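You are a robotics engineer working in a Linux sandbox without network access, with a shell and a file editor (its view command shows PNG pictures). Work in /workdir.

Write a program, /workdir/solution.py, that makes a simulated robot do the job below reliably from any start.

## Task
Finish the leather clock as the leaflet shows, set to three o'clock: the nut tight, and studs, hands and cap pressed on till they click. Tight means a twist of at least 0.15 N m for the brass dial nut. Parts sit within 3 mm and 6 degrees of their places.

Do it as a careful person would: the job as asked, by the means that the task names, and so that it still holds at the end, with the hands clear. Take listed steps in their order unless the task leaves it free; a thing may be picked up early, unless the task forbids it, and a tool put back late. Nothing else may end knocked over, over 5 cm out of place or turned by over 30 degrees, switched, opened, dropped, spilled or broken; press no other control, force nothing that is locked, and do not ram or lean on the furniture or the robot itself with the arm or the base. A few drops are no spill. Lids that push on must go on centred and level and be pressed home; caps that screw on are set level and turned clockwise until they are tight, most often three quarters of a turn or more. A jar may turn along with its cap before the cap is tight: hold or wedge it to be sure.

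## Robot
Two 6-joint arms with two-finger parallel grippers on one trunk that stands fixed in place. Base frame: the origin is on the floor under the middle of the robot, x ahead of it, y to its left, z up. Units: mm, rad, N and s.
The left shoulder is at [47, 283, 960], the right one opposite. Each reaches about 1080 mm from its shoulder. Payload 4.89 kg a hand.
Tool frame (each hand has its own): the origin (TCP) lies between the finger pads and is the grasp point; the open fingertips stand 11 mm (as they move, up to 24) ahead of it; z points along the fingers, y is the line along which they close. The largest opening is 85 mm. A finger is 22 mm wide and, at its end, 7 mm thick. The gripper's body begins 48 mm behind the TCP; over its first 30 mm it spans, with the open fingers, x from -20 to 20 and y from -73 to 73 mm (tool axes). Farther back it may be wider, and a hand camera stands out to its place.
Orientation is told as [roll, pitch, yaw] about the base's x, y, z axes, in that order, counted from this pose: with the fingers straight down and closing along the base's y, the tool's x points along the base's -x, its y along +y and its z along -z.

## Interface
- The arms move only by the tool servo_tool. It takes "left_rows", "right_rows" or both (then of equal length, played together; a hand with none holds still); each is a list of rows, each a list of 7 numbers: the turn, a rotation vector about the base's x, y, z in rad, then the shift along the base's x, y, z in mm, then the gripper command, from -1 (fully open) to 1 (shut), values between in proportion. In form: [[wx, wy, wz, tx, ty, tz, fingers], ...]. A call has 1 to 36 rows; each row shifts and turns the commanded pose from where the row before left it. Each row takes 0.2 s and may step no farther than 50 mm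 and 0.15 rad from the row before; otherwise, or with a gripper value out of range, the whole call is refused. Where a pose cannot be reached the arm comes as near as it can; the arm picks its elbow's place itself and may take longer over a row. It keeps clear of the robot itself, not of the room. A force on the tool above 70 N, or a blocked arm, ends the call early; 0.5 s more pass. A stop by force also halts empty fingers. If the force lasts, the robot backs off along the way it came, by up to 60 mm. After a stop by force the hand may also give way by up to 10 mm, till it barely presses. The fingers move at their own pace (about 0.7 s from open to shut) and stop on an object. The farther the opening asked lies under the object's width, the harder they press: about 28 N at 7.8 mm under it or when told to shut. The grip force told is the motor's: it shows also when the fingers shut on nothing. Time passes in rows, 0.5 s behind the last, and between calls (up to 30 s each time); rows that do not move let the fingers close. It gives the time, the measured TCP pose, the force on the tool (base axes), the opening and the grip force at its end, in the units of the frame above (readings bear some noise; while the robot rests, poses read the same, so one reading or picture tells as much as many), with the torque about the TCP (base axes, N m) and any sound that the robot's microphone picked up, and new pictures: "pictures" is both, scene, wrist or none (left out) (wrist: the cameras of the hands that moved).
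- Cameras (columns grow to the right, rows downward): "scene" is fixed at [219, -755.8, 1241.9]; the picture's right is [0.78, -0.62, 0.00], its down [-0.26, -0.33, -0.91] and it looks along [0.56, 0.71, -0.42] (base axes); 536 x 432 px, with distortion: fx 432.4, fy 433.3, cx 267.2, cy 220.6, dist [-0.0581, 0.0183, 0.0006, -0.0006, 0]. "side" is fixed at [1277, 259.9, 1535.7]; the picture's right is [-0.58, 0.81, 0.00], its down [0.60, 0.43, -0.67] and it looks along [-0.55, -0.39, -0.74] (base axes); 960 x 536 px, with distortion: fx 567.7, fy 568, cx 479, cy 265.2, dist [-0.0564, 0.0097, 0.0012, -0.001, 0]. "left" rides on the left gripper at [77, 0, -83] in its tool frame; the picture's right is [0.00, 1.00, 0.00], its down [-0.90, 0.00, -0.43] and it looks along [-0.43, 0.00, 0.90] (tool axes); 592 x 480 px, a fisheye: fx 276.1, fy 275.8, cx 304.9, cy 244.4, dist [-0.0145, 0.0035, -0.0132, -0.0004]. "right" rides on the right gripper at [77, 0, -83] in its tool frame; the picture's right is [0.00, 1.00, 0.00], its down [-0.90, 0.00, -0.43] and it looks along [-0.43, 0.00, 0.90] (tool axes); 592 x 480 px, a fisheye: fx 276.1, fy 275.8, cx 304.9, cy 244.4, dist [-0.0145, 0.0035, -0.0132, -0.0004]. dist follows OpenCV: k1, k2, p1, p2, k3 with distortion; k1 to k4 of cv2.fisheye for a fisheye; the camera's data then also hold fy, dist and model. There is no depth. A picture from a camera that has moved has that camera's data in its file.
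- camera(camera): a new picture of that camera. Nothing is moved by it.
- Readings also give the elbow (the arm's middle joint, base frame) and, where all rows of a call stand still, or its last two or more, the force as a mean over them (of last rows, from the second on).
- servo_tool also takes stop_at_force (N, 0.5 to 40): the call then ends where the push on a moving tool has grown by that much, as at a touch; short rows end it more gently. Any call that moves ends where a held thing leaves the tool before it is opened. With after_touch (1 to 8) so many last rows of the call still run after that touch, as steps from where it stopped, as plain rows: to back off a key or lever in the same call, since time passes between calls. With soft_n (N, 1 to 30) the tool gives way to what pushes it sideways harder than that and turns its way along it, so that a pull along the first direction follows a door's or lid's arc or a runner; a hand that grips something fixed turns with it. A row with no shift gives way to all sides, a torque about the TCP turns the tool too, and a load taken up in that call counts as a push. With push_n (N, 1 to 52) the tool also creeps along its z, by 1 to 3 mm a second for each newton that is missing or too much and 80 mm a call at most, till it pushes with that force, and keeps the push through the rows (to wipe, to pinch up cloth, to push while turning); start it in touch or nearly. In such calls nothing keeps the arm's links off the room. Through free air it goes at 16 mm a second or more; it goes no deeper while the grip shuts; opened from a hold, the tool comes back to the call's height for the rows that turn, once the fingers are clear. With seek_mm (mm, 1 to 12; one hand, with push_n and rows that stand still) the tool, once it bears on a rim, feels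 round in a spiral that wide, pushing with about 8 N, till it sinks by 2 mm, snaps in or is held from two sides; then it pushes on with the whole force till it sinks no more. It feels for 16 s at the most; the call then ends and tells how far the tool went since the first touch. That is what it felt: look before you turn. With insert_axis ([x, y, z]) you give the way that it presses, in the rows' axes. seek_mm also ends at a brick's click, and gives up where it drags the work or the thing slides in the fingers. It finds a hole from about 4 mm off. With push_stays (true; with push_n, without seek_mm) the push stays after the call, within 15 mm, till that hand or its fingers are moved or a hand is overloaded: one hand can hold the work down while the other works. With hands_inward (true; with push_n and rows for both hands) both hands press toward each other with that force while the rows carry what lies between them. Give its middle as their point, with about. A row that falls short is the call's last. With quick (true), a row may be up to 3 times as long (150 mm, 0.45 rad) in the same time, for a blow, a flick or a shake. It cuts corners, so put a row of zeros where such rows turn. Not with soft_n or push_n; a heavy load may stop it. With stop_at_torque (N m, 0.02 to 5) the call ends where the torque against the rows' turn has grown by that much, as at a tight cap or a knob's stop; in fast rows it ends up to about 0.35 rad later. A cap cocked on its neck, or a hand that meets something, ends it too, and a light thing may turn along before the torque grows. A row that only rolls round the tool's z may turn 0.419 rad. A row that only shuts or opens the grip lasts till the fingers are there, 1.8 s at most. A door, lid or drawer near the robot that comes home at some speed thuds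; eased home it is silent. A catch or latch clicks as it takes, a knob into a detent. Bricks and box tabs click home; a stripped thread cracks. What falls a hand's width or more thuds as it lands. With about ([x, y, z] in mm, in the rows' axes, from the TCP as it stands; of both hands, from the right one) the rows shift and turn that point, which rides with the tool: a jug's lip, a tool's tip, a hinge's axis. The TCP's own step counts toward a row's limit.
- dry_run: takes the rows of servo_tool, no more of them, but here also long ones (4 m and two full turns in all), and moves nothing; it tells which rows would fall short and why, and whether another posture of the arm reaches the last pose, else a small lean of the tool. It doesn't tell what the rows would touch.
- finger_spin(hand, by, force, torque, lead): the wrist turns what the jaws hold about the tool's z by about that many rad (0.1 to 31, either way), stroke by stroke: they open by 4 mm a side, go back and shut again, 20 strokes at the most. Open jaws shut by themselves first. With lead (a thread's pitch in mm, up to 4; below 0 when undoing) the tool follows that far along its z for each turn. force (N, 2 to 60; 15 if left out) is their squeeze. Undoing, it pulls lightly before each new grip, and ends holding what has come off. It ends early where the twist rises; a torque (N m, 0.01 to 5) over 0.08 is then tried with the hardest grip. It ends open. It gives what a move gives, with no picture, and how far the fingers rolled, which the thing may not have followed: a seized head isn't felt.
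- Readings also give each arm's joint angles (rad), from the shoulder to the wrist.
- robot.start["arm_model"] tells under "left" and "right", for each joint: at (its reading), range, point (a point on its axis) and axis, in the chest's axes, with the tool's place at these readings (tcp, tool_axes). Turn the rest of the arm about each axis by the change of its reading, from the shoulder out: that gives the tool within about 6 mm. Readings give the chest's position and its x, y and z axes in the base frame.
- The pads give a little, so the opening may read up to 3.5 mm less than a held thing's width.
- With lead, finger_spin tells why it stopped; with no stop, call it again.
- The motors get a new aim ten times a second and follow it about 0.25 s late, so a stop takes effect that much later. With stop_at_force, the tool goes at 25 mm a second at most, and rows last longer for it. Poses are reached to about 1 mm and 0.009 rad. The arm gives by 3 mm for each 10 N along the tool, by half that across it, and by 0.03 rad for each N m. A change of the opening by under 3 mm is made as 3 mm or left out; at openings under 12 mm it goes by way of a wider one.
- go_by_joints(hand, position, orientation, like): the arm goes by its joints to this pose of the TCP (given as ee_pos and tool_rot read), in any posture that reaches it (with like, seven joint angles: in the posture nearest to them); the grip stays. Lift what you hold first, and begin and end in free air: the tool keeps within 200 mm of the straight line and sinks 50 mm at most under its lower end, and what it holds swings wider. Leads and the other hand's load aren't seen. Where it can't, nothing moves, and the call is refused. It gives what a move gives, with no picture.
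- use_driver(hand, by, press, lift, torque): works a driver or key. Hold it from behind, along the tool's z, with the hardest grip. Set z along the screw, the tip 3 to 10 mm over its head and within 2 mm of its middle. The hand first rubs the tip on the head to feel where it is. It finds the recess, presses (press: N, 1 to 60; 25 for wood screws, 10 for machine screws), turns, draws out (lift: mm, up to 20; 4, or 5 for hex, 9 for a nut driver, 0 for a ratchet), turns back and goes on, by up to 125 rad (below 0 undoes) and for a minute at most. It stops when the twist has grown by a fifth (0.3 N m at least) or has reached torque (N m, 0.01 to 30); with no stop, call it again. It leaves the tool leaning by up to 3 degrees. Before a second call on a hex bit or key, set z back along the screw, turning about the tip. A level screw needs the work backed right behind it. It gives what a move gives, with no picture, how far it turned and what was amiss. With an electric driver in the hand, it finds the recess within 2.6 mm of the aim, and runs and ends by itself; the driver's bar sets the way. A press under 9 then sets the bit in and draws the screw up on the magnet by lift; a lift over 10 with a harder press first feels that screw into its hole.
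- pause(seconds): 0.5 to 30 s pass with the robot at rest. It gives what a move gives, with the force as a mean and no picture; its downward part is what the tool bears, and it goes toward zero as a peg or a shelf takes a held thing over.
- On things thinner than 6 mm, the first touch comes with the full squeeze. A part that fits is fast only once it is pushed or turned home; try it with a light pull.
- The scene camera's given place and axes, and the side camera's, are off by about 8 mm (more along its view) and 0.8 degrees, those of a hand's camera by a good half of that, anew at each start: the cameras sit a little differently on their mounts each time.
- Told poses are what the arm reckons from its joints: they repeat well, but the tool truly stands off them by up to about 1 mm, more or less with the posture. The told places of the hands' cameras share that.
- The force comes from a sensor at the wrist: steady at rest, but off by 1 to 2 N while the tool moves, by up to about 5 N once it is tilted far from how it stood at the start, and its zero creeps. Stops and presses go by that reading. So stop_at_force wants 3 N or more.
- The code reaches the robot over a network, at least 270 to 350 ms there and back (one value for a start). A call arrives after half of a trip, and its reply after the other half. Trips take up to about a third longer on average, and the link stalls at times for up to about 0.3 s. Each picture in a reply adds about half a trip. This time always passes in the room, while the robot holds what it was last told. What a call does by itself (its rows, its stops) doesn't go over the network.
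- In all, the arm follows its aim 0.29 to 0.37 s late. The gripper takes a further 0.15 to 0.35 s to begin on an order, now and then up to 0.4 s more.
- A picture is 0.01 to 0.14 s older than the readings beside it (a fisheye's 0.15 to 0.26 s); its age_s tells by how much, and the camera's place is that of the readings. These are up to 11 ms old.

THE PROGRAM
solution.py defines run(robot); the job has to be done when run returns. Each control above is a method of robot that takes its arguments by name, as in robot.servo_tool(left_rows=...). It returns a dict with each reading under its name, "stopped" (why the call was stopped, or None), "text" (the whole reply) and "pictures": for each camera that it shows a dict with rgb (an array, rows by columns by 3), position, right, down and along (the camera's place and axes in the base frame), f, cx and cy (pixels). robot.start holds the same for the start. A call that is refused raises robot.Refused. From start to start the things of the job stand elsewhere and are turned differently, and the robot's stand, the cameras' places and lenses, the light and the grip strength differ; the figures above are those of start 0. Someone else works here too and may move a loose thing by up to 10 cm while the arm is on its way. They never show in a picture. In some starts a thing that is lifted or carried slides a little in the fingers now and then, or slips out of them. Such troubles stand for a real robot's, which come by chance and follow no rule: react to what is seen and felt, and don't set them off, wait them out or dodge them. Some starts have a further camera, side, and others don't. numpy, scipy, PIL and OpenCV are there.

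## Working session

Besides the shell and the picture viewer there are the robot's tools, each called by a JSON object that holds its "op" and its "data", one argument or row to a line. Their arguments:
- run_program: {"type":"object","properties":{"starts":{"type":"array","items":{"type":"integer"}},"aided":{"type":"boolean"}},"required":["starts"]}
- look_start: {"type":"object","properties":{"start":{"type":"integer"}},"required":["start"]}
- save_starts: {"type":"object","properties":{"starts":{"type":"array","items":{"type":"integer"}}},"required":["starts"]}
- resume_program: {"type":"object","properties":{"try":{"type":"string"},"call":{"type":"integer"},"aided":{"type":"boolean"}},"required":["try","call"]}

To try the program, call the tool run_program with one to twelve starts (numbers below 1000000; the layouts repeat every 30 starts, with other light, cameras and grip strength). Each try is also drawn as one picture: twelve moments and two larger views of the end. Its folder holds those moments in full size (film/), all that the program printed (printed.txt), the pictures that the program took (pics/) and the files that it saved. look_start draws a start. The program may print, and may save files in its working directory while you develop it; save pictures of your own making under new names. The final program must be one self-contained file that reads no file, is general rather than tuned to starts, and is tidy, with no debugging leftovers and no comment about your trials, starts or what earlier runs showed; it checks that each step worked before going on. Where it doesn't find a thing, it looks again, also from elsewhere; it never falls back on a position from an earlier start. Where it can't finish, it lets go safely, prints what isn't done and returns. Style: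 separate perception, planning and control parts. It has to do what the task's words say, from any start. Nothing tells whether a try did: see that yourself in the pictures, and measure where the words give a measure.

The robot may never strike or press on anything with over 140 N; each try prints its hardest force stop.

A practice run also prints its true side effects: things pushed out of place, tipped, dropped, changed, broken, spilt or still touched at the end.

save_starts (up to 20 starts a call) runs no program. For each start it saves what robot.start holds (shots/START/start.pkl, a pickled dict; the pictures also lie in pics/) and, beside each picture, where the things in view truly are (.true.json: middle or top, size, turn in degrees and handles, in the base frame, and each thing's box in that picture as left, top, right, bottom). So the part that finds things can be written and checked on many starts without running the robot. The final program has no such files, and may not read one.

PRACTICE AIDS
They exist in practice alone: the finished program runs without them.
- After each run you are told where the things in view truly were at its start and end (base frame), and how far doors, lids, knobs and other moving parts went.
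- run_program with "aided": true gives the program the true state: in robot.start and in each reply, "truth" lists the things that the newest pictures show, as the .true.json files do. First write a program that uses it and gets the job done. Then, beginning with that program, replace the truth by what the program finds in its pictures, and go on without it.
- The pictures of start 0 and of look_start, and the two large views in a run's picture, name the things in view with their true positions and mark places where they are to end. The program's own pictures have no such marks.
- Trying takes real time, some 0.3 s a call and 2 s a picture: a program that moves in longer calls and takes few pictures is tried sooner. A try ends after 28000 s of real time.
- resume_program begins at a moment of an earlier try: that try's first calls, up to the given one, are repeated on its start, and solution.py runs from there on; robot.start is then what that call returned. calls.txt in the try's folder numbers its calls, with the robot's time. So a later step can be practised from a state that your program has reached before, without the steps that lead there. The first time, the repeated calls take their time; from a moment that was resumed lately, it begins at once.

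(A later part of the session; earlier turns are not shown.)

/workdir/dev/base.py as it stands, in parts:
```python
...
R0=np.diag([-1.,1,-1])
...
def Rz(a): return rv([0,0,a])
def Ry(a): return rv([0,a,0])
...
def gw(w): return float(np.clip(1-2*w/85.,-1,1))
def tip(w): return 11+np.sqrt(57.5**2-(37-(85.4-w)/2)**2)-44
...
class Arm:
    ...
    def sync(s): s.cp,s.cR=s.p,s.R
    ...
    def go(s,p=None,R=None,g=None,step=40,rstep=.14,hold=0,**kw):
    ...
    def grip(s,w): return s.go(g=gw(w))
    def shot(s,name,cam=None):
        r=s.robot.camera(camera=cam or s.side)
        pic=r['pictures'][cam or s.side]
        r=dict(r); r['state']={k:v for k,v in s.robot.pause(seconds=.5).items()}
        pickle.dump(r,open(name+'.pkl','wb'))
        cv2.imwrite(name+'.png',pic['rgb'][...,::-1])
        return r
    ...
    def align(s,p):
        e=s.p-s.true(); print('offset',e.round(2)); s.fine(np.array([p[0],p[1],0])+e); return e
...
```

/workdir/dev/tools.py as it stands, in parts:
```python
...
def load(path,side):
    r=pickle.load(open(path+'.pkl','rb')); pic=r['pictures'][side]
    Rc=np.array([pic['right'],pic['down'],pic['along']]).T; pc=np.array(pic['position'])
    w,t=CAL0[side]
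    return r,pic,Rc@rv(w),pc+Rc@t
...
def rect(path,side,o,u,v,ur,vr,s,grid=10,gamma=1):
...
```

```bash
cd /workdir; cat > dev/e11.py <<'EOF'
def run(robot):
    R=Arm(robot,'right'); L=Arm(robot,'left'); R.quiet=L.quiet=1
    c=np.array([790.1,-97.5,773.5])
    def down(A,n,fmax,st=1.5):
        for i in range(n):
            A.r=robot.servo_tool(**{A.side+'_rows':[[0,0,0,0,0,-st,A.g],[0,0,0,0,0,0,A.g],[0,0,0,0,0,0,A.g]]})
            print(' z',A.p, 'F',A.r[A.side+'_force'],A.r.get('heard'))
            if A.r[A.side+'_force'][2]>fmax or A.r.get('heard'): break
        A.r=robot.servo_tool(**{A.side+'_rows':[[0,0,0,0,0,A.r[A.side+'_force'][2]/2.2,A.g],[0,0,0,0,0,0,A.g],[0,0,0,0,0,0,A.g]]}); A.sync(); print(' rel',A.p,A.r[A.side+'_force'])
    R.go([c[0],c[1],860],Rz(-np.pi/2)@R0,gw(8.5)); R.go([c[0],c[1],840],hold=1); R.align(c);print(R.r['right_width']); R.go([c[0],c[1],827],hold=1); R.shot('pr')
    down(R,16,42); R.go([c[0],c[1],860]); R.shot('hour_done')
    print([(t['name'],t['centre'],t['foot_top_z']) for t in robot.camera(camera='right')['truth'] if 'hand' in t['name']])
EOF
cat dev/base.py dev/e11.py > solution.py; tail -3 runs/012_start0/calls.txt; grep -rn "snap" runs/0*/printed.txt | cut -c1-400
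```

```text
148 399.0 s servo_tool
149 399.3 s camera
150 400.8 s pause
runs/008_start0/printed.txt:22:right go [ 788.8 -182.2  791.8] -> [ 788.9 -182.6  799.3] rot err 0.0022 F [-4.5, -1.2, 15.4] M [-0.11, 0.16, 0.01] w 18.0 27.4 None t 98.4 {'heard': 'snap'}
```

{"op": "resume_program", "data": {
  "try": "runs/012_start0",
  "call": 150,
  "aided": true
}}

```text
start 0: the program ran to its end; ended at 435 s after 24 calls; force stops 0; side effects: none; picture: runs/013_start0/film.png
truly, at the start (base frame, mm): leather clock dial middle [801.0, -98.0, 778.0], turned -90.0 degrees; leather rosette middle [692.0, 244.0, 748.0], turned 179.0 degrees; turquoise stud middle [653.0, 173.0, 755.0], turned 97.0 degrees; round silver stud middle [791.0, 99.0, 752.0], turned 110.0 degrees; round silver stud middle [639.0, -250.0, 752.0], turned 169.0 degrees; black pyramid stud middle [828.0, -242.0, 753.0], turned -85.0 degrees; round silver stud middle [812.0, 46.0, 752.0], turned -149.0 degrees; round silver stud middle [950.0, -449.0, 752.0], turned 46.0 degrees; black pyramid stud middle [653.0, 97.0, 754.0], turned -60.0 degrees; round silver stud middle [810.0, -450.0, 752.0], turned 92.0 degrees; round silver stud middle [984.0, 82.0, 743.0], turned -67.0 degrees; black pyramid stud middle [750.0, -459.0, 754.0], turned 17.0 degrees; round silver stud middle [872.0, 246.0, 752.0], turned 72.0 degrees; round silver stud middle [903.0, -450.0, 752.0], turned -159.0 degrees; brass dial nut middle [781.0, 261.0, 748.0], turned 125.0 degrees; short hour hand middle [937.0, -258.0, 748.0], turned -70.0 degrees
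truly, at the end (base frame, mm): leather clock dial middle [801.0, -98.0, 778.0], turned -90.0 degrees; leather rosette middle [791.0, -97.0, 777.0], turned 179.0 degrees; turquoise stud middle [653.0, 173.0, 755.0], turned 97.0 degrees; round silver stud middle [791.0, 99.0, 752.0], turned 110.0 degrees; round silver stud middle [639.0, -250.0, 752.0], turned 169.0 degrees; black pyramid stud middle [828.0, -242.0, 753.0], turned -85.0 degrees; round silver stud middle [812.0, 46.0, 752.0], turned -149.0 degrees; round silver stud middle [950.0, -449.0, 752.0], turned 46.0 degrees; black pyramid stud middle [653.0, 97.0, 754.0], turned -60.0 degrees; round silver stud middle [810.0, -450.0, 752.0], turned 92.0 degrees; round silver stud middle [987.0, 81.0, 743.0], turned -22.0 degrees; black pyramid stud middle [750.0, -459.0, 754.0], turned 17.0 degrees; round silver stud middle [873.0, 246.0, 752.0], turned 72.0 degrees; round silver stud middle [903.0, -450.0, 752.0], turned -159.0 degrees; brass dial nut middle [790.0, -98.0, 785.0], turned 112.0 degrees; short hour hand middle [790.0, -120.0, 795.0], turned -90.0 degrees
offset [-0.35  0.65  0.38]
8.8
 z [790.1 -97.5 825. ] F [0.1, 0.5, 0.9] None
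 z [790.1 -97.5 824.9] F [0.4, 0.5, 3.3] None
 z [790.2 -97.4 824.9] F [0.0, 0.3, 5.1] None
 z [790.4 -97.4 824.8] F [-0.8, 0.3, 8.6] None
 z [790.6 -97.2 824.7] F [-1.1, 0.3, 10.9] None
 z [790.8 -97.  824.6] F [-2.4, -0.3, 14.2] None
 z [790.8 -97.1 824.5] F [-1.0, 1.0, 15.9] None
 z [790.4 -97.2 823.7] F [-3.4, -0.7, 17.9] snap
 rel [790.4 -97.2 823.8] [-0.4, 0.6, 3.5]
[('short hour hand', [790.0, -120.0, 795.0], [791.0, 799.0])]
```

```bash
cd /workdir; python -c "
import sys; sys.path.insert(0,'dev')
from tools import *
a=rect('runs/012_start0/min_look','right',[0,0,751.5],[0,-1,0],[-1,0,0],(280,380),(-725,-640),8)
b=rect('runs/012_start0/cap_look','right',[0,0,754],[0,-1,0],[-1,0,0],(380,450),(-975,-890),8)
cv2.imwrite('v/a.png',np.hstack([a,b]))"; tail -2 runs/013_start0/calls.txt
```

```text
173 434.3 s pause
174 434.7 s camera
```

View /workdir/v/a.png

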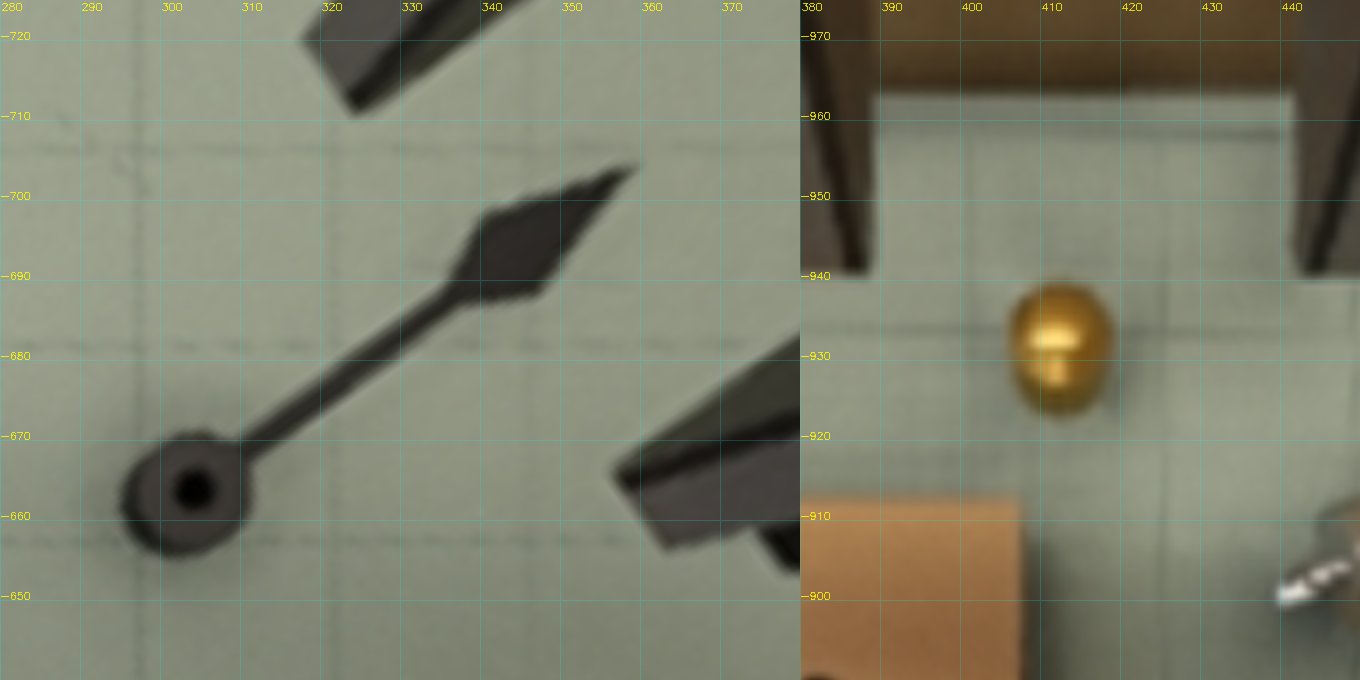

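```bash
cd /workdir; cat > dev/e12.py <<'EOF'
def run(robot):
    R=Arm(robot,'right') if 0 else None
    robot.start=robot.pause(seconds=.5)
    R=Arm(robot,'right'); R.quiet=1
    c=np.array([790.1,-97.5,773.5])
    def pick(A,p,yaw,w0,z,w):
        Rm=Rz(np.radians(yaw))@R0
        A.go([*p,860],Rm,gw(w0)); A.go([*p,z+tip(w)],step=15,hold=1); A.align(p); A.grip(0); A.shot('g%d'%w); print('width',A.r[A.side+'_width']); A.go([*p,880])
    def down(A,n,fmax,st=1.5):
        for i in range(n):
            A.r=robot.servo_tool(**{A.side+'_rows':[[0,0,0,0,0,-st,A.g],[0,0,0,0,0,0,A.g],[0,0,0,0,0,0,A.g]]})
            print(' z',A.p, 'F',A.r[A.side+'_force'],A.r.get('heard'))
            if A.r[A.side+'_force'][2]>fmax or A.r.get('heard'): break
        h=A.r.get('heard')
        A.r=robot.servo_tool(**{A.side+'_rows':[[0,0,0,0,0,A.r[A.side+'_force'][2]/2.2,A.g],[0,0,0,0,0,0,A.g],[0,0,0,0,0,0,A.g]]}); A.sync(); print(' rel',A.p,A.r[A.side+'_force'])
        return h
    pick(R,[663.7,-304.2],-54.4,30,745.5,15)
    R.go([c[0],c[1],880],R0); R.go([c[0],c[1],c[2]+43+2+tip(15)],hold=1); R.align(c); R.shot('min_above')
    R.go([c[0],c[1],c[2]+30+2+tip(15)],step=4,stop_at_force=4,hold=1)
    h=down(R,12,12); R.shot('min_in'); R.grip(28); R.go([c[0],c[1],860]); R.shot('min_set')
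    R.grip(6); R.go([c[0],c[1],840],hold=1); R.align(c); print(R.r['right_width']); R.go([c[0],c[1],834],hold=1)
    down(R,14,36); R.go([c[0],c[1],860]); R.grip(30); R.shot('min_done')
    pick(R,[933,-412.3],0,26,745.5,12)
    R.go([c[0],c[1],880],R0); R.go([c[0],c[1],c[2]+43+2+tip(12)],hold=1); R.align(c); R.shot('cap_above')
    h=down(R,14,12); R.shot('cap_in'); R.grip(26); R.go([c[0],c[1],860]); R.shot('cap_set')
    R.grip(0); R.go([c[0],c[1],850],hold=1); R.align(c); 
    down(R,16,36); R.go([c[0],c[1],860]); R.grip(30); R.shot('cap_done')
    R.go([c[0]-20,c[1],840],Ry(np.radians(-50))@R0); R.shot('side')
EOF
cat dev/base.py dev/e12.py > solution.py
```

```text
(no output)
```

{"op": "resume_program", "data": {
  "try": "runs/013_start0",
  "call": 173,
  "aided": true
}}

```text
start 0: the program ran to its end; ended at 612 s after 123 calls; force stops 0; side effects: none; picture: runs/014_start0/film.png
truly, at the start (base frame, mm): leather clock dial middle [801.0, -98.0, 778.0], turned -90.0 degrees; leather rosette middle [692.0, 244.0, 748.0], turned 179.0 degrees; turquoise stud middle [653.0, 173.0, 755.0], turned 97.0 degrees; round silver stud middle [791.0, 99.0, 752.0], turned 110.0 degrees; round silver stud middle [639.0, -250.0, 752.0], turned 169.0 degrees; black pyramid stud middle [828.0, -242.0, 753.0], turned -85.0 degrees; round silver stud middle [812.0, 46.0, 752.0], turned -149.0 degrees; round silver stud middle [950.0, -449.0, 752.0], turned 46.0 degrees; black pyramid stud middle [653.0, 97.0, 754.0], turned -60.0 degrees; round silver stud middle [810.0, -450.0, 752.0], turned 92.0 degrees; round silver stud middle [984.0, 82.0, 743.0], turned -67.0 degrees; black pyramid stud middle [750.0, -459.0, 754.0], turned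 17.0 degrees; round silver stud middle [872.0, 246.0, 752.0], turned 72.0 degrees; round silver stud middle [903.0, -450.0, 752.0], turned -159.0 degrees; brass dial nut middle [781.0, 261.0, 748.0], turned 125.0 degrees; short hour hand middle [937.0, -258.0, 748.0], turned -70.0 degrees
truly, at the end (base frame, mm): leather clock dial middle [802.0, -97.0, 778.0], turned -90.0 degrees; leather rosette middle [791.0, -97.0, 777.0], turned 179.0 degrees; turquoise stud middle [653.0, 173.0, 755.0], turned 97.0 degrees; round silver stud middle [791.0, 99.0, 752.0], turned 110.0 degrees; round silver stud middle [639.0, -250.0, 752.0], turned 169.0 degrees; black pyramid stud middle [828.0, -242.0, 753.0], turned -85.0 degrees; round silver stud middle [813.0, 46.0, 752.0], turned -149.0 degrees; round silver stud middle [950.0, -449.0, 752.0], turned 46.0 degrees; black pyramid stud middle [654.0, 97.0, 754.0], turned -60.0 degrees; round silver stud middle [810.0, -450.0, 752.0], turned 92.0 degrees; round silver stud middle [987.0, 81.0, 743.0], turned -22.0 degrees; black pyramid stud middle [750.0, -459.0, 754.0], turned 17.0 degrees; round silver stud middle [873.0, 246.0, 752.0], turned 72.0 degrees; round silver stud middle [904.0, -450.0, 752.0], turned -159.0 degrees; brass dial nut middle [791.0, -97.0, 785.0], turned 112.0 degrees; short hour hand middle [791.0, -120.0, 795.0], turned -90.0 degrees
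offset [-0.73  1.13  0.49]
width 14.3
offset [-0.78  1.03  0.22]
right go [790.1 -97.5 830. ] -> [790.  -97.1 833.4] rot err 0.0054 F [-0.2, 0.7, 1.2] M [-0.06, -0.07, -0.01] w 14.3 27.5 stopped in row 5 (right hand): the force on the tool changed by as much as was asked; the commanded pose now lies on the row's line, as far along as the tool got t 468.7 {}
 z [790.1 -97.  833.3] F [-0.5, 0.7, 4.0] None
 z [790.2 -97.  833.3] F [-1.1, 0.1, 6.2] None
 z [790.2 -96.9 833.2] F [-1.7, 0.0, 8.0] None
 z [790.3 -96.8 833.2] F [-2.8, -0.4, 11.6] None
 z [790.6 -96.9 832.6] F [-2.8, -0.1, 12.6] None
 rel [790.2 -97.3 832.8] [0.3, 1.9, 3.1]
offset [-0.71  0.79 -0.11]
5.1
 z [789.9 -97.9 833.3] F [-0.3, 0.7, 2.8] None
 z [789.9 -97.9 833.3] F [-0.5, 0.7, 5.0] None
 z [790.  -97.8 833.2] F [-1.4, 0.2, 8.7] None
 z [790.1 -97.7 833.1] F [-2.1, -0.1, 10.9] None
 z [790.1 -97.6 833. ] F [-2.9, -0.4, 14.2] None
 z [790.  -97.7 832.2] F [-4.6, -0.6, 14.9] snap
 rel [790.2 -98.1 832.3] [-2.4, 0.5, 4.2]
offset [-0.66  0.71 -0.37]
width 12.9
offset [-0.84  0.71  0.06]
 z [789.1 -96.7 841.4] F [-0.1, 0.5, 0.4] None
 z [789.2 -96.7 839.7] F [-0.6, 0.3, 0.6] None
 z [789.  -96.8 838.6] F [-0.2, 0.5, 0.3] None
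 z [789.3 -96.8 836.6] F [0.4, -0.3, 0.5] None
 z [789.4 -97.  835.5] F [-0.1, 0.3, 0.8] None
 z [789.5 -96.9 835. ] F [-0.3, 0.3, 3.2] None
 z [789.5 -96.8 835. ] F [-0.4, 0.0, 5.3] None
 z [789.4 -96.6 834.9] F [0.0, -1.2, 8.6] None
 z [789.5 -96.9 833.8] F [-1.9, -0.8, 8.9] snap
 rel [789.5 -96.8 833.9] [1.9, -1.6, 3.1]
offset [-0.53  0.69  0.08]
 z [789.5 -96.8 848.5] F [-0.1, 0.4, 0.4] None
 z [789.5 -97.1 847.1] F [-0.3, 0.1, 0.2] None
 z [789.4 -97.  845.4] F [-0.4, 0.1, 0.6] None
 z [789.4 -97.1 844.3] F [-0.3, 0.0, 1.3] None
 z [789.4 -97.1 844.2] F [-1.2, 0.0, 4.6] None
 z [789.4 -97.  844.1] F [-1.8, -0.1, 6.6] None
 z [789.4 -97.  844. ] F [-2.6, -0.7, 8.1] None
 z [789.5 -97.  843.9] F [-3.3, -1.1, 11.7] None
 z [789.5 -97.  843.9] F [-4.1, -1.1, 14.2] None
 z [789.5 -96.9 843.8] F [-4.8, -1.3, 17.5] None
 z [789.6 -96.9 843.8] F [-5.4, -1.4, 19.8] None
 z [789.7 -96.9 843.8] F [-6.3, -2.0, 23.6] None
 z [789.7 -96.8 843.8] F [-7.0, -2.1, 25.7] None
 z [789.7 -96.7 843.7] F [-7.7, -2.4, 29.2] None
 z [789.8 -96.6 843.7] F [-8.3, -2.8, 30.9] None
 z [789.9 -96.6 843.7] F [-9.3, -2.9, 34.8] None
 rel [789.9 -96.7 844.1] [0.3, 1.6, 5.4]
```

```bash
cd /workdir; python -c "
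import cv2,numpy as np
ims=[cv2.resize(cv2.imread('runs/014_start0/%s.png'%n)[170:390,195:415],None,fx=1.8,fy=1.8,interpolation=cv2.INTER_CUBIC) for n in ['g15','min_above','min_in','min_done','g12','cap_above','cap_done','side']]
cv2.imwrite('v/a.png',np.vstack([np.hstack(ims[:4]),np.hstack(ims[4:])]))"
```

```text
(no output)
```

View /workdir/v/a.png

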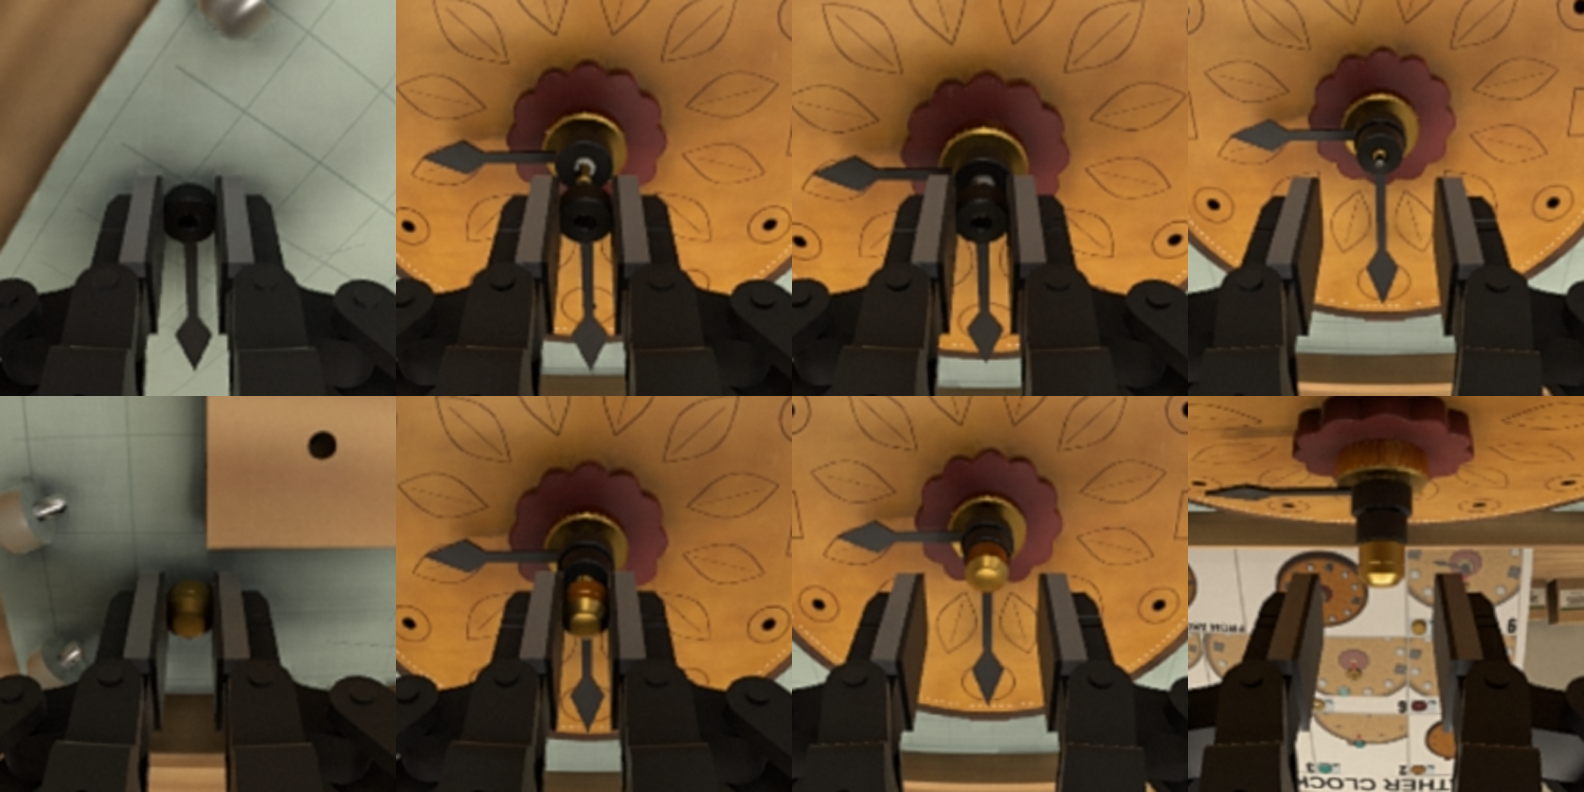

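View /workdir/start0/pics/000_side.png

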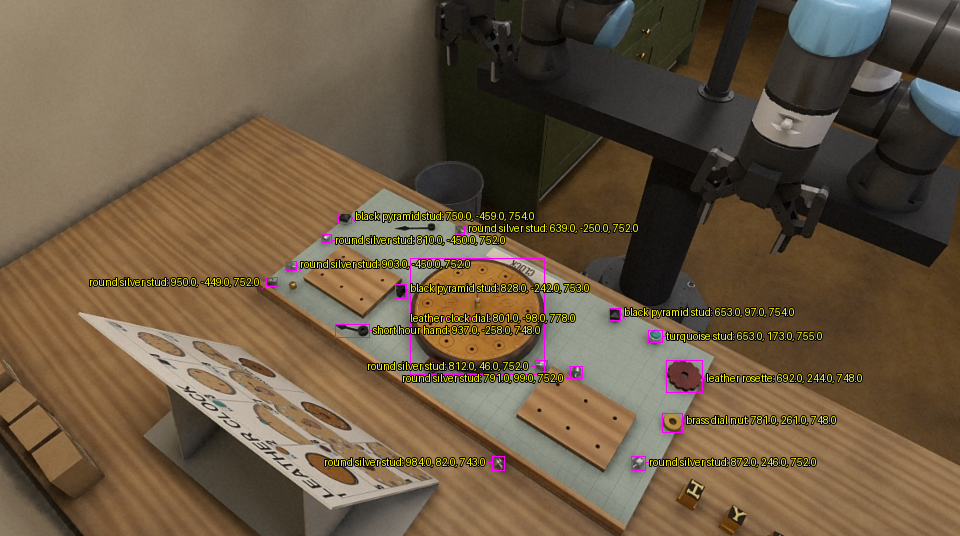

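```bash
cd /workdir; python -c "
import pickle,numpy as np
np.set_printoptions(precision=4,suppress=True,linewidth=150)
for k in (0,7):
  s=pickle.load(open('shots/%d/start.pkl'%k,'rb'))
  print(s['chest position'],s['chest axes'],s['left_ee_pos'],s['right_ee_pos'],s['left_tool_rot'],s['right_tool_rot'])
  for side in ('left','right'):
    m=s['arm_model'][side]
    if k==0:
      for kk,v in m.items():
        if kk=='joints':
          for j in v: print('  ',j)
        else: print(kk,v)
for k in range(30):
  s=pickle.load(open('shots/%d/start.pkl'%k,'rb'))
  print(k,s['chest position'],s['left_ee_pos'],s['right_ee_pos'],s['left_tool_rot'],s['right_tool_rot'],list(s['pictures']), s['pictures']['scene']['position'])
"
```

```text
[0.1, 0.0, 959.9] [[1.0, 0.0, 0.0], [0.0, 1.0, 0.0], [0.0, 0.0, 1.0]] [669.7, 225.9, 1049.1] [546.1, -280.5, 1053.7] [0.0, 0.0, 0.0] [0.0, 0.0, 0.0]
at [0.09721, 0.33563, 0.0, 1.41476, 1.75039, 1.5708, 0.09721]
range [[-2.96706, 2.96706], [-1.65806, 1.95477], [0.0, 0.0], [0.03491, 2.86234], [-1.15192, 4.76475], [-2.96706, 2.96706], [-3.05433, 3.05433]]
point [[60.0, 420.0, 0.0], [46.6, 282.7, 0.0], [46.6, 282.7, 0.0], [198.7, 399.4, 401.3], [582.5, 362.0, 331.2], [570.2, 235.6, 331.2], [669.7, 225.9, 231.2]]
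axis [[0.0, 0.0, -1.0], [0.0971, 0.9953, 0.0], [0.0, 0.0, 0.0], [0.0971, 0.9953, 0.0], [-0.0971, -0.9953, 0.0], [0.9953, -0.0971, -0.0001], [0.0001, 0.0, 1.0]]
slides [False, False, False, False, False, False, False]
tcp [669.7, 225.9, 89.2]
tool_axes [[-1.0, 0.0, 0.0001], [0.0, 1.0, 0.0], [-0.0001, 0.0, -1.0]]
at [0.011, 0.01344, 0.0, 1.78722, 1.80135, 1.57027, 0.01082]
range [[-2.96706, 2.96706], [-1.65806, 1.95477], [0.0, 0.0], [0.03491, 2.86234], [-1.15192, 4.76475], [-2.96706, 2.96706], [-3.05433, 3.05433]]
point [[60.0, -420.0, 0.0], [58.5, -282.0, 0.0], [58.5, -282.0, 0.0], [65.7, -412.9, 425.0], [447.3, -408.8, 335.6], [445.9, -281.8, 335.6], [546.0, -280.6, 235.7]]
axis [[0.0, 0.0, 1.0], [-0.011, 0.9999, 0.0], [0.0, 0.0, 0.0], [-0.011, 0.9999, 0.0], [0.011, -0.9999, 0.0], [-0.9999, -0.011, -0.0006], [0.0006, 0.0005, -1.0]]
slides [False, False, False, False, False, False, False]
tcp [546.1, -280.5, 93.7]
tool_axes [[-1.0, -0.0002, -0.0006], [-0.0002, 1.0, 0.0005], [0.0006, 0.0005, -1.0]]
[0.1, 0.1, 960.0] [[1.0, 0.0, 0.0], [0.0, 1.0, 0.0], [0.0, 0.0, 1.0]] [587.3, 256.0, 1058.6] [540.7, -150.3, 1023.1] [0.0, 0.0, 0.0] [0.0, -0.002, 0.0]
0 [0.1, 0.0, 959.9] [669.7, 225.9, 1049.1] [546.1, -280.5, 1053.7] [0.0, 0.0, 0.0] [0.0, 0.0, 0.0] ['scene', 'right', 'left', 'side'] [ 219.  -755.8 1241.9]
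1 [-0.1, -0.0, 960.1] [545.6, 130.0, 993.6] [617.9, -365.6, 1091.0] [0.0, 0.0, 0.0] [-0.004, -0.003, -0.002] ['scene', 'right', 'left', 'side'] [ 331.1 -860.  1143.6]
2 [0.2, 0.1, 959.8] [540.0, 150.3, 1074.3] [522.3, -203.9, 1092.6] [0.0, 0.0, 0.0] [0.0, -0.002, 0.0] ['scene', 'right', 'left', 'side'] [ 661.8  798.5 1236.5]
3 [0.1, -0.1, 960.0] [641.5, 180.6, 1001.6] [633.4, -333.1, 1016.9] [0.0, 0.0, 0.0] [0.0, 0.0, 0.0] ['scene', 'right', 'left', 'side'] [ 190.5  538.3 1096.1]
4 [0.2, -0.1, 960.0] [602.3, 182.3, 1039.6] [655.6, -411.6, 1076.6] [0.0, 0.002, 0.002] [-0.002, 0.0, 0.0] ['scene', 'right', 'left', 'side'] [ 311.8 -849.1 1238.9]
5 [0.2, 0.1, 960.1] [571.7, 262.0, 1052.2] [638.4, -326.9, 1029.6] [0.0, -0.002, -0.002] [0.0, 0.0, 0.0] ['scene', 'right', 'left', 'side'] [ 111.1  439.8 1198. ]
6 [0.2, -0.1, 960.2] [518.2, 213.0, 1022.1] [514.8, -222.3, 1077.1] [0.0, 0.002, 0.0] [0.0, 0.0, 0.0] ['scene', 'right', 'left', 'side'] [ 248.3 -658.3 1138.4]
7 [0.1, 0.1, 960.0] [587.3, 256.0, 1058.6] [540.7, -150.3, 1023.1] [0.0, 0.0, 0.0] [0.0, -0.002, 0.0] ['scene', 'right', 'left', 'side'] [  90.6  531.7 1166.9]
8 [0.1, -0.0, 959.8] [621.1, 289.7, 1056.4] [534.3, -297.3, 1075.0] [-0.002, 0.0, 0.0] [0.0, -0.002, 0.0] ['scene', 'right', 'left', 'side'] [  84.5  557.2 1209.5]
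9 [-0.0, -0.2, 959.8] [615.5, 331.6, 1044.5] [390.9, -609.5, 1006.1] [-0.002, -0.002, 0.002] [0.002, 0.0, 0.0] ['scene', 'right', 'left', 'side'] [ 351.8  877.4 1161.1]
10 [-0.0, 0.0, 960.1] [626.5, 271.4, 1025.9] [631.6, -307.8, 1008.5] [0.0, 0.0, 0.0] [0.0, 0.0, 0.0] ['scene', 'right', 'left', 'side'] [ 432.   846.6 1091.3]
11 [0.1, 0.0, 959.8] [646.7, 322.8, 1046.0] [665.4, -259.2, 1082.5] [0.0, 0.0, 0.0] [0.0, 0.0, 0.0] ['scene', 'right', 'left', 'side'] [ 115.2  639.7 1171.6]
12 [0.1, 0.1, 959.9] [536.6, 162.1, 1043.2] [555.5, -392.3, 1013.1] [0.0, 0.0, 0.0] [0.0, 0.0, 0.0] ['scene', 'right', 'left', 'side'] [ 481.8  670.1 1080.3]
13 [-0.0, -0.1, 959.9] [589.9, 309.5, 1022.9] [526.5, -191.5, 1059.0] [0.0, 0.0, 0.0] [0.0, 0.0, 0.0] ['scene', 'right', 'left', 'side'] [ 306.5 -767.8 1263.6]
14 [-0.0, -0.0, 960.0] [555.8, 72.2, 1098.7] [499.3, -388.2, 1039.0] [0.002, 0.0, 0.0] [-0.003, -0.002, 0.0] ['scene', 'right', 'left', 'side'] [ 556.5 -188.2 1811.4]
15 [-0.0, 0.0, 960.1] [567.7, 311.7, 1077.1] [535.0, -167.3, 1058.8] [0.0, -0.002, 0.0] [0.0, 0.0, 0.0] ['scene', 'right', 'left', 'side'] [ 661.4  823.2 1115.2]
16 [-0.1, 0.3, 960.0] [654.0, 241.9, 1028.0] [592.1, -200.1, 1058.2] [0.0, 0.0, 0.0] [0.0, 0.0, 0.0] ['scene', 'right', 'left', 'side'] [ 272.8 -640.9 1188.1]
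17 [-0.1, 0.1, 960.0] [682.8, 290.4, 1004.0] [653.3, -360.8, 1057.7] [0.0, 0.0, 0.0] [-0.003, -0.002, 0.0] ['scene', 'right', 'left', 'side'] [ 220.4  687.8 1066.5]
18 [0.1, -0.2, 960.0] [546.3, 124.4, 1079.7] [609.1, -316.7, 1062.5] [0.0, 0.0, 0.0] [0.0, 0.0, 0.0] ['scene', 'right', 'left', 'side'] [ 183.6  531.1 1240.5]
19 [0.1, 0.0, 959.9] [535.7, 164.0, 1085.1] [573.6, -207.7, 1065.4] [0.0, 0.0, 0.0] [-0.002, 0.002, 0.0] ['scene', 'right', 'left', 'side'] [ 209.3 -709.7 1082.7]
20 [-0.0, 0.1, 960.0] [521.4, 206.0, 1040.2] [662.1, -258.7, 1089.7] [0.0, 0.0, 0.0] [0.0, 0.0, 0.0] ['scene', 'right', 'left', 'side'] [ 398.8  790.7 1104.9]
21 [0.1, -0.1, 960.1] [546.1, 287.9, 1013.9] [633.7, -218.1, 1085.1] [0.0, 0.0, 0.0] [0.0, 0.0, 0.0] ['scene', 'right', 'left', 'side'] [ 495.3  837.  1238.5]
22 [0.2, 0.0, 960.2] [547.0, 123.5, 997.3] [528.2, -419.3, 1053.4] [0.0, 0.0, 0.0] [0.002, -0.002, 0.002] ['scene', 'right', 'left', 'side'] [ 331.   620.3 1078.3]
23 [0.1, -0.0, 960.0] [505.9, 241.7, 1095.0] [651.3, -288.1, 1010.6] [0.0, 0.0, 0.0] [-0.002, -0.002, -0.002] ['scene', 'right', 'left', 'side'] [ 574.3  838.  1113.6]
24 [0.3, 0.1, 960.2] [631.8, 234.1, 1073.9] [688.8, -265.0, 1047.8] [-0.002, 0.002, 0.002] [0.0, 0.0, 0.0] ['scene', 'right', 'left', 'side'] [ 481.   720.3 1241.4]
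25 [0.0, 0.0, 960.0] [690.0, 358.5, 1030.3] [536.6, -166.0, 1012.2] [0.0, 0.0, 0.0] [0.0, 0.0, -0.002] ['scene', 'right', 'left', 'side'] [ 249.1  720.1 1148.2]
26 [-0.2, -0.0, 960.0] [663.8, 300.3, 1092.0] [581.2, -322.5, 1025.8] [0.0, 0.0, 0.0] [0.0, 0.0, 0.0] ['scene', 'right', 'left', 'side'] [ 229.4  654.6 1266.8]
27 [0.0, 0.2, 960.0] [660.0, 253.9, 1054.5] [649.3, -328.7, 1000.1] [0.0, 0.0, 0.0] [-0.002, -0.002, 0.0] ['scene', 'right', 'left', 'side'] [  48.3  483.3 1138.8]
28 [0.0, 0.1, 960.2] [558.9, 214.6, 1001.1] [549.9, -244.2, 1063.1] [0.0, 0.0, 0.0] [0.0, 0.0, 0.0] ['scene', 'right', 'left', 'side'] [ 868.3 1179.8 1204.5]
29 [-0.0, -0.0, 960.0] [534.7, 168.0, 1025.9] [660.0, -351.6, 1077.9] [0.0, 0.0, 0.0] [-0.004, 0.0, 0.0] ['scene', 'right', 'left', 'side'] [ 469.   706.1 1148.5]
```

```bash
mkdir -p /workdir/src; cd /workdir; cat > src/a_geom.py <<'EOF'
import numpy as np
import cv2
from scipy.optimize import least_squares
from scipy.spatial.transform import Rotation

UP = np.array([0.0, 0.0, 1.0])
DOWNWARD = np.diag([-1.0, 1.0, -1.0])
MIRROR = np.diag([1.0, -1.0, 1.0])
SIDES = ("right", "left")


def unit(v):
    v = np.asarray(v, float)
    return v / np.maximum(np.linalg.norm(v, axis=-1, keepdims=True), 1e-9)


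def turn(vector):
    return Rotation.from_rotvec(vector).as_matrix()


def turn_between(first, second):
    return Rotation.from_matrix(second @ np.swapaxes(first, -1, -2)).as_rotvec()


def about(axis, angle):
    return turn(np.multiply.outer(angle, np.eye(3)[axis]))


def heading(angle):
    angle = np.asarray(angle, float)
    return np.stack([np.cos(angle), np.sin(angle), np.zeros_like(angle)], -1)


def bearing(v):
    return np.arctan2(v[..., 1], v[..., 0])


def wrap(angle, period=2 * np.pi):
    return (angle + period / 2) % period - period / 2


def frame(z, x):
    """Axes with the given z and an x as near to the given one as can be."""
    z = unit(z)
    x = unit(x - z * np.sum(z * x, -1, keepdims=True))
    return np.stack(np.broadcast_arrays(x, np.cross(z, x), z), -1)


class Pose:
    def __init__(self, p, R):
        self.p, self.R = np.array(p, float), np.array(R, float)

    def __matmul__(self, other):
        return Pose(self.p + self.R @ other.p, self.R @ other.R)

    def inverse(self):
        return Pose(-self.R.T @ self.p, self.R.T)

    def apply(self, points):
        return np.asarray(points) @ self.R.T + self.p

    def shifted(self, offset):
        return Pose(self.p + offset, self.R)


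BASE = np.array([60.0, -420.0, 960.0])
UPPER_ARM, FOREARM, SIDE_STEP, WRIST_LINK, HAND_LENGTH = 425.0, 392.0, 134.0, 100.0, 242.0
JOINT_LOW = np.array([-2.96, -1.65, 0.035, -1.15, -2.96, -3.05])
JOINT_HIGH = np.array([2.96, 1.95, 2.86, 4.76, 2.96, 3.05])
CAMERA_MOUNT = Pose([76.9, 0.0, -83.3], np.array([[0, 1, 0], [-0.9028, 0, -0.43], [-0.43, 0, 0.9028]]).T)


def fingertip(width):
    """How far the fingertips stand ahead of the TCP at this opening."""
    return np.sqrt(57.5 ** 2 - (37 - (85.4 - width) / 2) ** 2) - 33


def joints_for(side, p, R):
    """Joint angles for tool poses, and how far (rad) the nearest joint stays from its limit."""
    if side == "left":
        p, R = p @ MIRROR, MIRROR @ R @ MIRROR
    wrist = p - HAND_LENGTH * R[..., :, 2] - BASE
    out = np.maximum(np.hypot(wrist[..., 0], wrist[..., 1]), SIDE_STEP + 1)
    swing = bearing(wrist) - np.arcsin(SIDE_STEP / out)
    M = about(2, -swing) @ R @ DOWNWARD
    pitch = np.arctan2(M[..., 0, 2], M[..., 2, 2])
    r = np.sqrt(out ** 2 - SIDE_STEP ** 2) - WRIST_LINK * np.cos(pitch)
    h = wrist[..., 2] + WRIST_LINK * np.sin(pitch)
    stretch = (r * r + h * h - UPPER_ARM ** 2 - FOREARM ** 2) / (2 * UPPER_ARM * FOREARM)
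    elbow = np.arccos(np.clip(stretch, -1, 1))
    shoulder = np.arctan2(r, h) - np.arctan2(FOREARM * np.sin(elbow), UPPER_ARM + FOREARM * np.cos(elbow))
    q = np.stack([swing, shoulder, elbow, shoulder + elbow - pitch, np.pi / 2 + np.arcsin(np.clip(M[..., 1, 2], -1, 1)),
                  np.arctan2(-M[..., 1, 0], M[..., 1, 1])], -1)
    room = np.minimum(q - JOINT_LOW, JOINT_HIGH - q).min(-1)
    return q, np.minimum(room, 1.2 - np.abs(q[..., 4] - np.pi / 2)) - np.maximum(stretch - 1, 0)


def tool_axes_for(side, q):
    pitch = q[..., 1] + q[..., 2] - q[..., 3]
    R = about(2, q[..., 0]) @ about(1, pitch) @ about(0, np.pi / 2 - q[..., 4]) @ about(2, -q[..., 5]) @ DOWNWARD
    return MIRROR @ R @ MIRROR if side == "left" else R
EOF
python - <<'EOF'
exec(open('/workdir/src/a_geom.py').read())
import pickle,glob
np.set_printoptions(precision=3,suppress=True,linewidth=150)
for f in sorted(glob.glob('/workdir/runs/007_start0/*.pkl'))[:6]+glob.glob('/workdir/runs/006_start0/*.pkl')[:4]:
    st=pickle.load(open(f,'rb')).get('state')
    if not st: continue
    for side in SIDES:
        R=Rotation.from_euler('xyz',st[side+'_tool_rot']).as_matrix()@DOWNWARD
        q,room=joints_for(side,np.array(st[side+'_ee_pos']),R)
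        print(side,q,np.delete(st[side+'_joint angles'],2)-q,room.round(2),np.abs(tool_axes_for(side,q)-R).max().round(6))
EOF
```

```text
right [0.138 0.832 1.257 2.093 1.571 0.136] [-0.    -0.001  0.     0.001  0.002  0.002] 1.12 0.0
left [0.097 0.336 1.415 1.751 1.571 0.097] [ 0.001 -0.001 -0.001  0.     0.     0.001] 1.2 0.0
right [0.139 0.789 1.223 2.013 1.573 0.139] [-0.001 -0.002  0.     0.001 -0.    -0.001] 1.16 0.0
left [0.097 0.336 1.414 1.75  1.571 0.097] [ 0.001 -0.001  0.     0.001  0.     0.001] 1.2 0.0
right [0.139 0.842 1.26  2.116 1.573 0.139] [-0.001  0.001 -0.002 -0.001  0.    -0.001] 1.11 0.0
left [0.097 0.334 1.416 1.75  1.571 0.097] [ 0.001  0.001 -0.002  0.001  0.     0.001] 1.2 0.0
right [ 0.053  0.914  1.351  2.338  0.648 -1.481] [-0.001  0.001  0.     0.001  0.     0.001] 0.28 0.0
left [0.097 0.336 1.415 1.751 1.571 0.097] [ 0.001 -0.001 -0.     0.     0.     0.001] 1.2 0.0
right [0.097 0.437 1.678 2.115 1.571 0.097] [ 0.001 -0.001 -0.001 -0.     0.    -0.001] 1.18 0.0
left [0.097 0.336 1.415 1.751 1.571 0.097] [ 0.001 -0.001 -0.     0.     0.     0.001] 1.2 0.0
right [0.467 0.701 1.242 1.943 1.571 0.467] [0.001 0.001 0.001 0.001 0.    0.001] 1.2 0.0
left [0.098 0.336 1.415 1.751 1.571 0.098] [ 0.    -0.001 -0.001  0.     0.     0.   ] 1.2 0.0
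right [0.133 1.034 1.786 3.549 0.2   2.31 ] [ 0.     0.001 -0.001  0.003 -0.001  0.003] -0.17 0.0
left [0.381 0.43  1.549 1.976 1.572 0.381] [-0.001 -0.001 -0.001 -0.     0.001 -0.001] 1.2 0.0
right [-0.022  0.22   1.834  2.052  1.573 -0.019] [-0.001  0.    -0.     0.001  0.     0.   ] 1.03 0.0
left [0.186 0.534 1.679 2.21  1.572 0.186] [ 0.001  0.    -0.     0.001  0.001 -0.001] 1.18 0.0
right [0.133 1.034 1.786 3.549 0.2   2.31 ] [ 0.     0.001 -0.001  0.003 -0.001  0.003] -0.17 0.0
left [0.379 0.43  1.548 1.975 1.567 1.948] [-0.    -0.001 -0.    -0.001 -0.    -0.   ] 1.1 0.0
right [-0.235  0.574  1.91   1.487  0.277  0.556] [-0.001 -0.     0.001  0.002 -0.001  0.001] -0.09 0.0
left [0.036 0.727 1.34  2.065 1.571 0.04 ] [ 0.001 -0.001 -0.     0.     0.     0.   ] 1.2 0.0
```

```bash
cd /workdir; python -c "
import sys; sys.path.insert(0,'dev')
from tools import *
a=rect('runs/012_start0/min_look','right',[0,0,751.5],[0,-1,0],[-1,0,0],(220,280),(-670,-610),8)
b=rect('runs/012_start0/cap_look','right',[0,0,751.5],[0,-1,0],[-1,0,0],(420,480),(-840,-780),8)
c=rect('runs/012_start0/cap_look','right',[0,0,751.5],[0,-1,0],[-1,0,0],(420,480),(-930,-870),8)
cv2.imwrite('v/a.png',np.hstack([a,b,c]))"
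```

```text
(no output)
```

View /workdir/v/a.png

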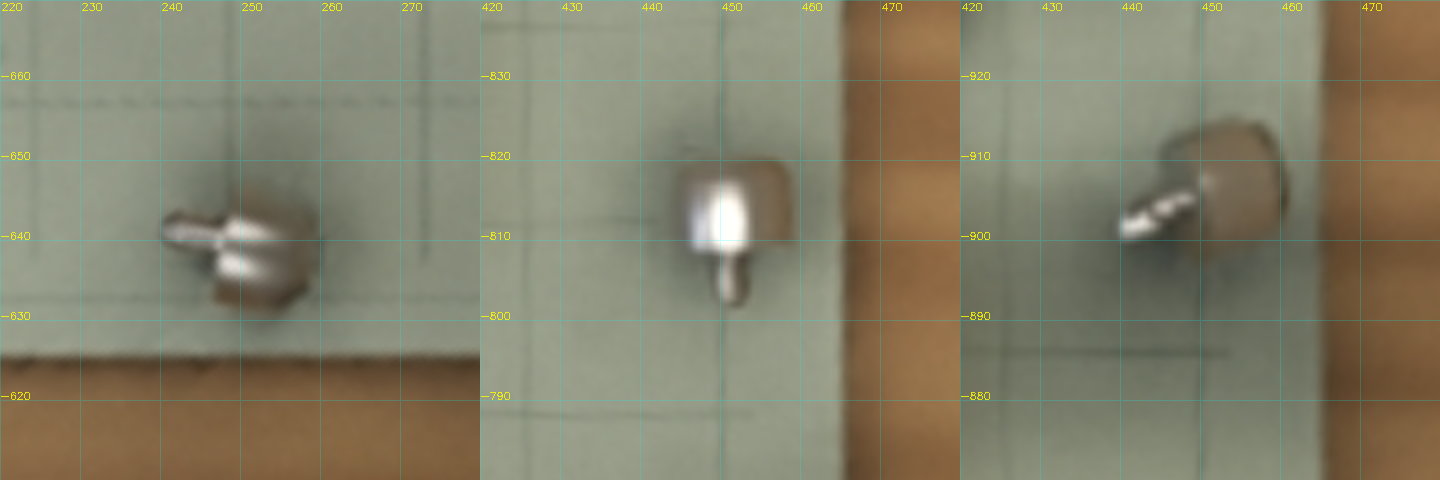

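```bash
cd /workdir; cat > src/d_hand.py <<'EOF'


class Hand:
    """One arm with its gripper and camera."""

    def __init__(self, robot, side):
        self.robot, self.side = robot, side
        self.reading = robot.start
        self.aim = self.told
        self.opening = 85.0 if self.read("grip_force") < 5 else 0.0
        self.offset = np.zeros(3)
        self.mount = Pose(np.zeros(3), np.eye(3))
        self.sounds = []
        self.stopped = None

    def read(self, name):
        return np.array(self.reading[f"{self.side}_{name}"], float)

    @property
    def told(self):
        return Pose(self.read("ee_pos"), Rotation.from_euler("xyz", self.read("tool_rot")).as_matrix() @ DOWNWARD)

    @property
    def pose(self):
        """The tool's pose, in keeping with where its camera was last told to be."""
        return self.told.shifted(self.offset)

    @property
    def width(self):
        return float(self.read("width"))

    @property
    def force(self):
        return self.read("mean force" if f"{self.side}_mean force" in self.reading else "force")

    def note(self, reply):
        self.reading = reply
        self.stopped = reply["stopped"]
        if reply.get("heard"):
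            self.sounds.append(str(reply["heard"]))
        return reply

    def play(self, steps, **options):
        """Sends steps (turn and shift) in as few calls as can be."""
        fingers = float(np.clip(1 - 2 * self.opening / 85, -1, 1))
        rows = [[float(v) for v in step] + [fingers] for step in steps]
        for first in range(0, len(rows), 36):
            self.note(self.robot.servo_tool(**{f"{self.side}_rows": rows[first:first + 36]}, **options))
            if self.stopped:
                break
        if self.stopped or options.get("push_n"):
            self.aim = self.told

    def follow(self, poses, step=45.0, rest=0, free=True, **options):
        steps = []
        for pose in poses:
            pose = pose.shifted(-self.offset)
            move = np.r_[turn_between(self.aim.R, pose.R), pose.p - self.aim.p]
            count = int(max(1, np.ceil(np.linalg.norm(move[:3]) / 0.145), np.ceil(np.linalg.norm(move[3:]) / step)))
            steps += [move / count] * count
            self.aim = pose
        self.play(steps + [np.zeros(6)] * rest, **options)
        if free:
            told = self.told
            self.aim = Pose(self.aim.p + 0.4 * (told.p - self.aim.p), turn(0.3 * turn_between(self.aim.R, told.R)) @ self.aim.R)
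        return not self.stopped

    def settle(self, pose, tolerance=0.35, tries=3):
        """Works off what the arm falls short of a pose."""
        for _ in range(tries):
            error = pose.p - self.pose.p
            if np.linalg.norm(error) < tolerance or np.linalg.norm(error) > 6:
                break
            self.follow([Pose(self.aim.p + self.offset + error, pose.R)], rest=1)

    def grip(self, opening):
        self.opening = opening
        self.play([np.zeros(6)])

    def look(self):
        picture = self.robot.camera(camera=self.side)["pictures"][self.side]
        told = Pose(picture["position"], np.array([picture["right"], picture["down"], picture["along"]]).T)
        self.offset = (told @ CAMERA_MOUNT.inverse()).p - self.told.p
        return picture, told
EOF
cat > dev/t1.py <<'EOF'
def swing(h,goal,**kw):
    s=h.pose
    q0,_=joints_for(h.side,s.p,s.R); q1,room=joints_for(h.side,goal.p,goal.R)
    if room<0.05: print('ROOM',room,q1)
    t=np.linspace(0,1,60)[1:,None]
    Rs=tool_axes_for(h.side,q0+t*(q1-q0)); ps=s.p+t*(goal.p-s.p)
    out=[];last=s
    for i in range(len(t)):
        if i==len(t)-1 or np.linalg.norm(turn_between(last.R,Rs[i+1]))>.14 or np.linalg.norm(ps[i+1]-last.p)>44:
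            last=Pose(ps[i],Rs[i]); out.append(last)
    h.follow(out,**kw)
def truth(robot,side,p):
    T=robot.camera(camera=side)['truth']
    t=min(T,key=lambda t:np.linalg.norm(np.array(t['centre'])-p)); return t['name'],t['centre'],t['yaw'],t['tilt']
def shot(h,name):
    pic,told=h.look(); import pickle
    pickle.dump(dict(pictures={h.side:pic},state=dict(h.reading)),open(name+'.pkl','wb')); cv2.imwrite(name+'.png',pic['rgb'][...,::-1])
def extra(r): return {k:v for k,v in r.items() if not k.startswith(('left_','right_','chest','truth','pictures','text','arm_model'))}
def run(robot):
    import time
    np.set_printoptions(precision=1,suppress=True)
    R=Hand(robot,'right'); L=Hand(robot,'left')
    swing(L,Pose([450,520,1000],DOWNWARD))
    c=np.array([790.1,-97.5,773.5]); MAT=743.5
    T=fingertip(16)
    for k,(ctr,az,hour,off) in enumerate([([639,-250],79,5,[2,0]),([810,-450],182,4,[0,2.5]),([903,-450],111,2,[-2,-2])]):
        t0=time.time()
        a=heading(np.radians(az)); head=np.array([*ctr,MAT+8])-6*a
        part=Pose(head,frame(a,UP))
        best=None
        for sg in (1,-1):
            Rt=frame(-UP,sg*a); q,room=joints_for('right',head,Rt)
            if best is None or abs(q[5])<best[0]: best=(abs(q[5]),Rt)
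        Rt=best[1]; g=Pose(head+UP*(T-5),Rt)
        R.opening=30; swing(R,g.shifted(UP*70)); R.follow([g.shifted(UP*15)]); R.look(); R.follow([g],step=15,rest=1); R.settle(g); R.grip(0)
        g=R.pose; inhand=g.inverse()@part; print('w',R.width)
        R.follow([g.shifted(UP*70)])
        a2=heading(0.); st=Pose([655,-210,MAT+8],frame(a2,UP)); g=st@inhand.inverse()
        swing(R,g.shifted(UP*70)); R.follow([g.shifted(UP*5)],rest=1); R.look(); R.follow([g.shifted(UP*.3)],rest=1);R.settle(g.shifted(UP*.3)); print('F',R.force); R.grip(28)
        R.follow([g.shifted(UP*50)])
        print(truth(robot,'right',st.p))
        e=np.radians(20); z=a2*np.cos(e)-UP*np.sin(e); Rt=frame(z,UP)
        tipc=st.p+1.5*a2+UP*3.8
        g=Pose(tipc-z*T,Rt)
        swing(R,g.shifted(UP*50)); R.follow([g.shifted(-z*15+UP*10)],rest=1); shot(R,'st%d'%k); R.follow([g],step=10,rest=1); R.settle(g); print('F',R.force); R.grip(0); print('w',R.width,R.force)
        shot(R,'held%d'%k)
        inhand=R.pose.inverse()@st
        R.follow([g.shifted(UP*60)])
        hole=c+86*heading(-hour*np.pi/6)+[*off,0]
        goal=Pose(hole+UP*(4+8+3),frame(-UP,-unit((hole-[60,-420,0])*[1,1,0]))); g=goal@inhand.inverse()
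        swing(R,g.shifted(UP*50)); R.follow([g],rest=1); R.look(); R.settle(g); shot(R,'above%d'%k)
        z0=R.pose.p.copy(); print('F',R.force)
        R.follow([g.shifted(-UP*6)],step=3,stop_at_force=3,free=False); print('touch',R.pose.p-z0,R.force,R.stopped)
        shot(R,'touch%d'%k)
        R.play([np.zeros(6)]*2,push_n=12,seek_mm=4,insert_axis=[0,0,-1]); print('seek',R.pose.p-z0,R.force,extra(R.reading))
        shot(R,'in%d'%k)
        R.grip(26); R.follow([R.pose.shifted(UP*60)])
        print(truth(robot,'right',hole),hole-[*off,0],time.time()-t0)
EOF
cat src/a_geom.py src/d_hand.py dev/t1.py > solution.py
```

```text
(no output)
```

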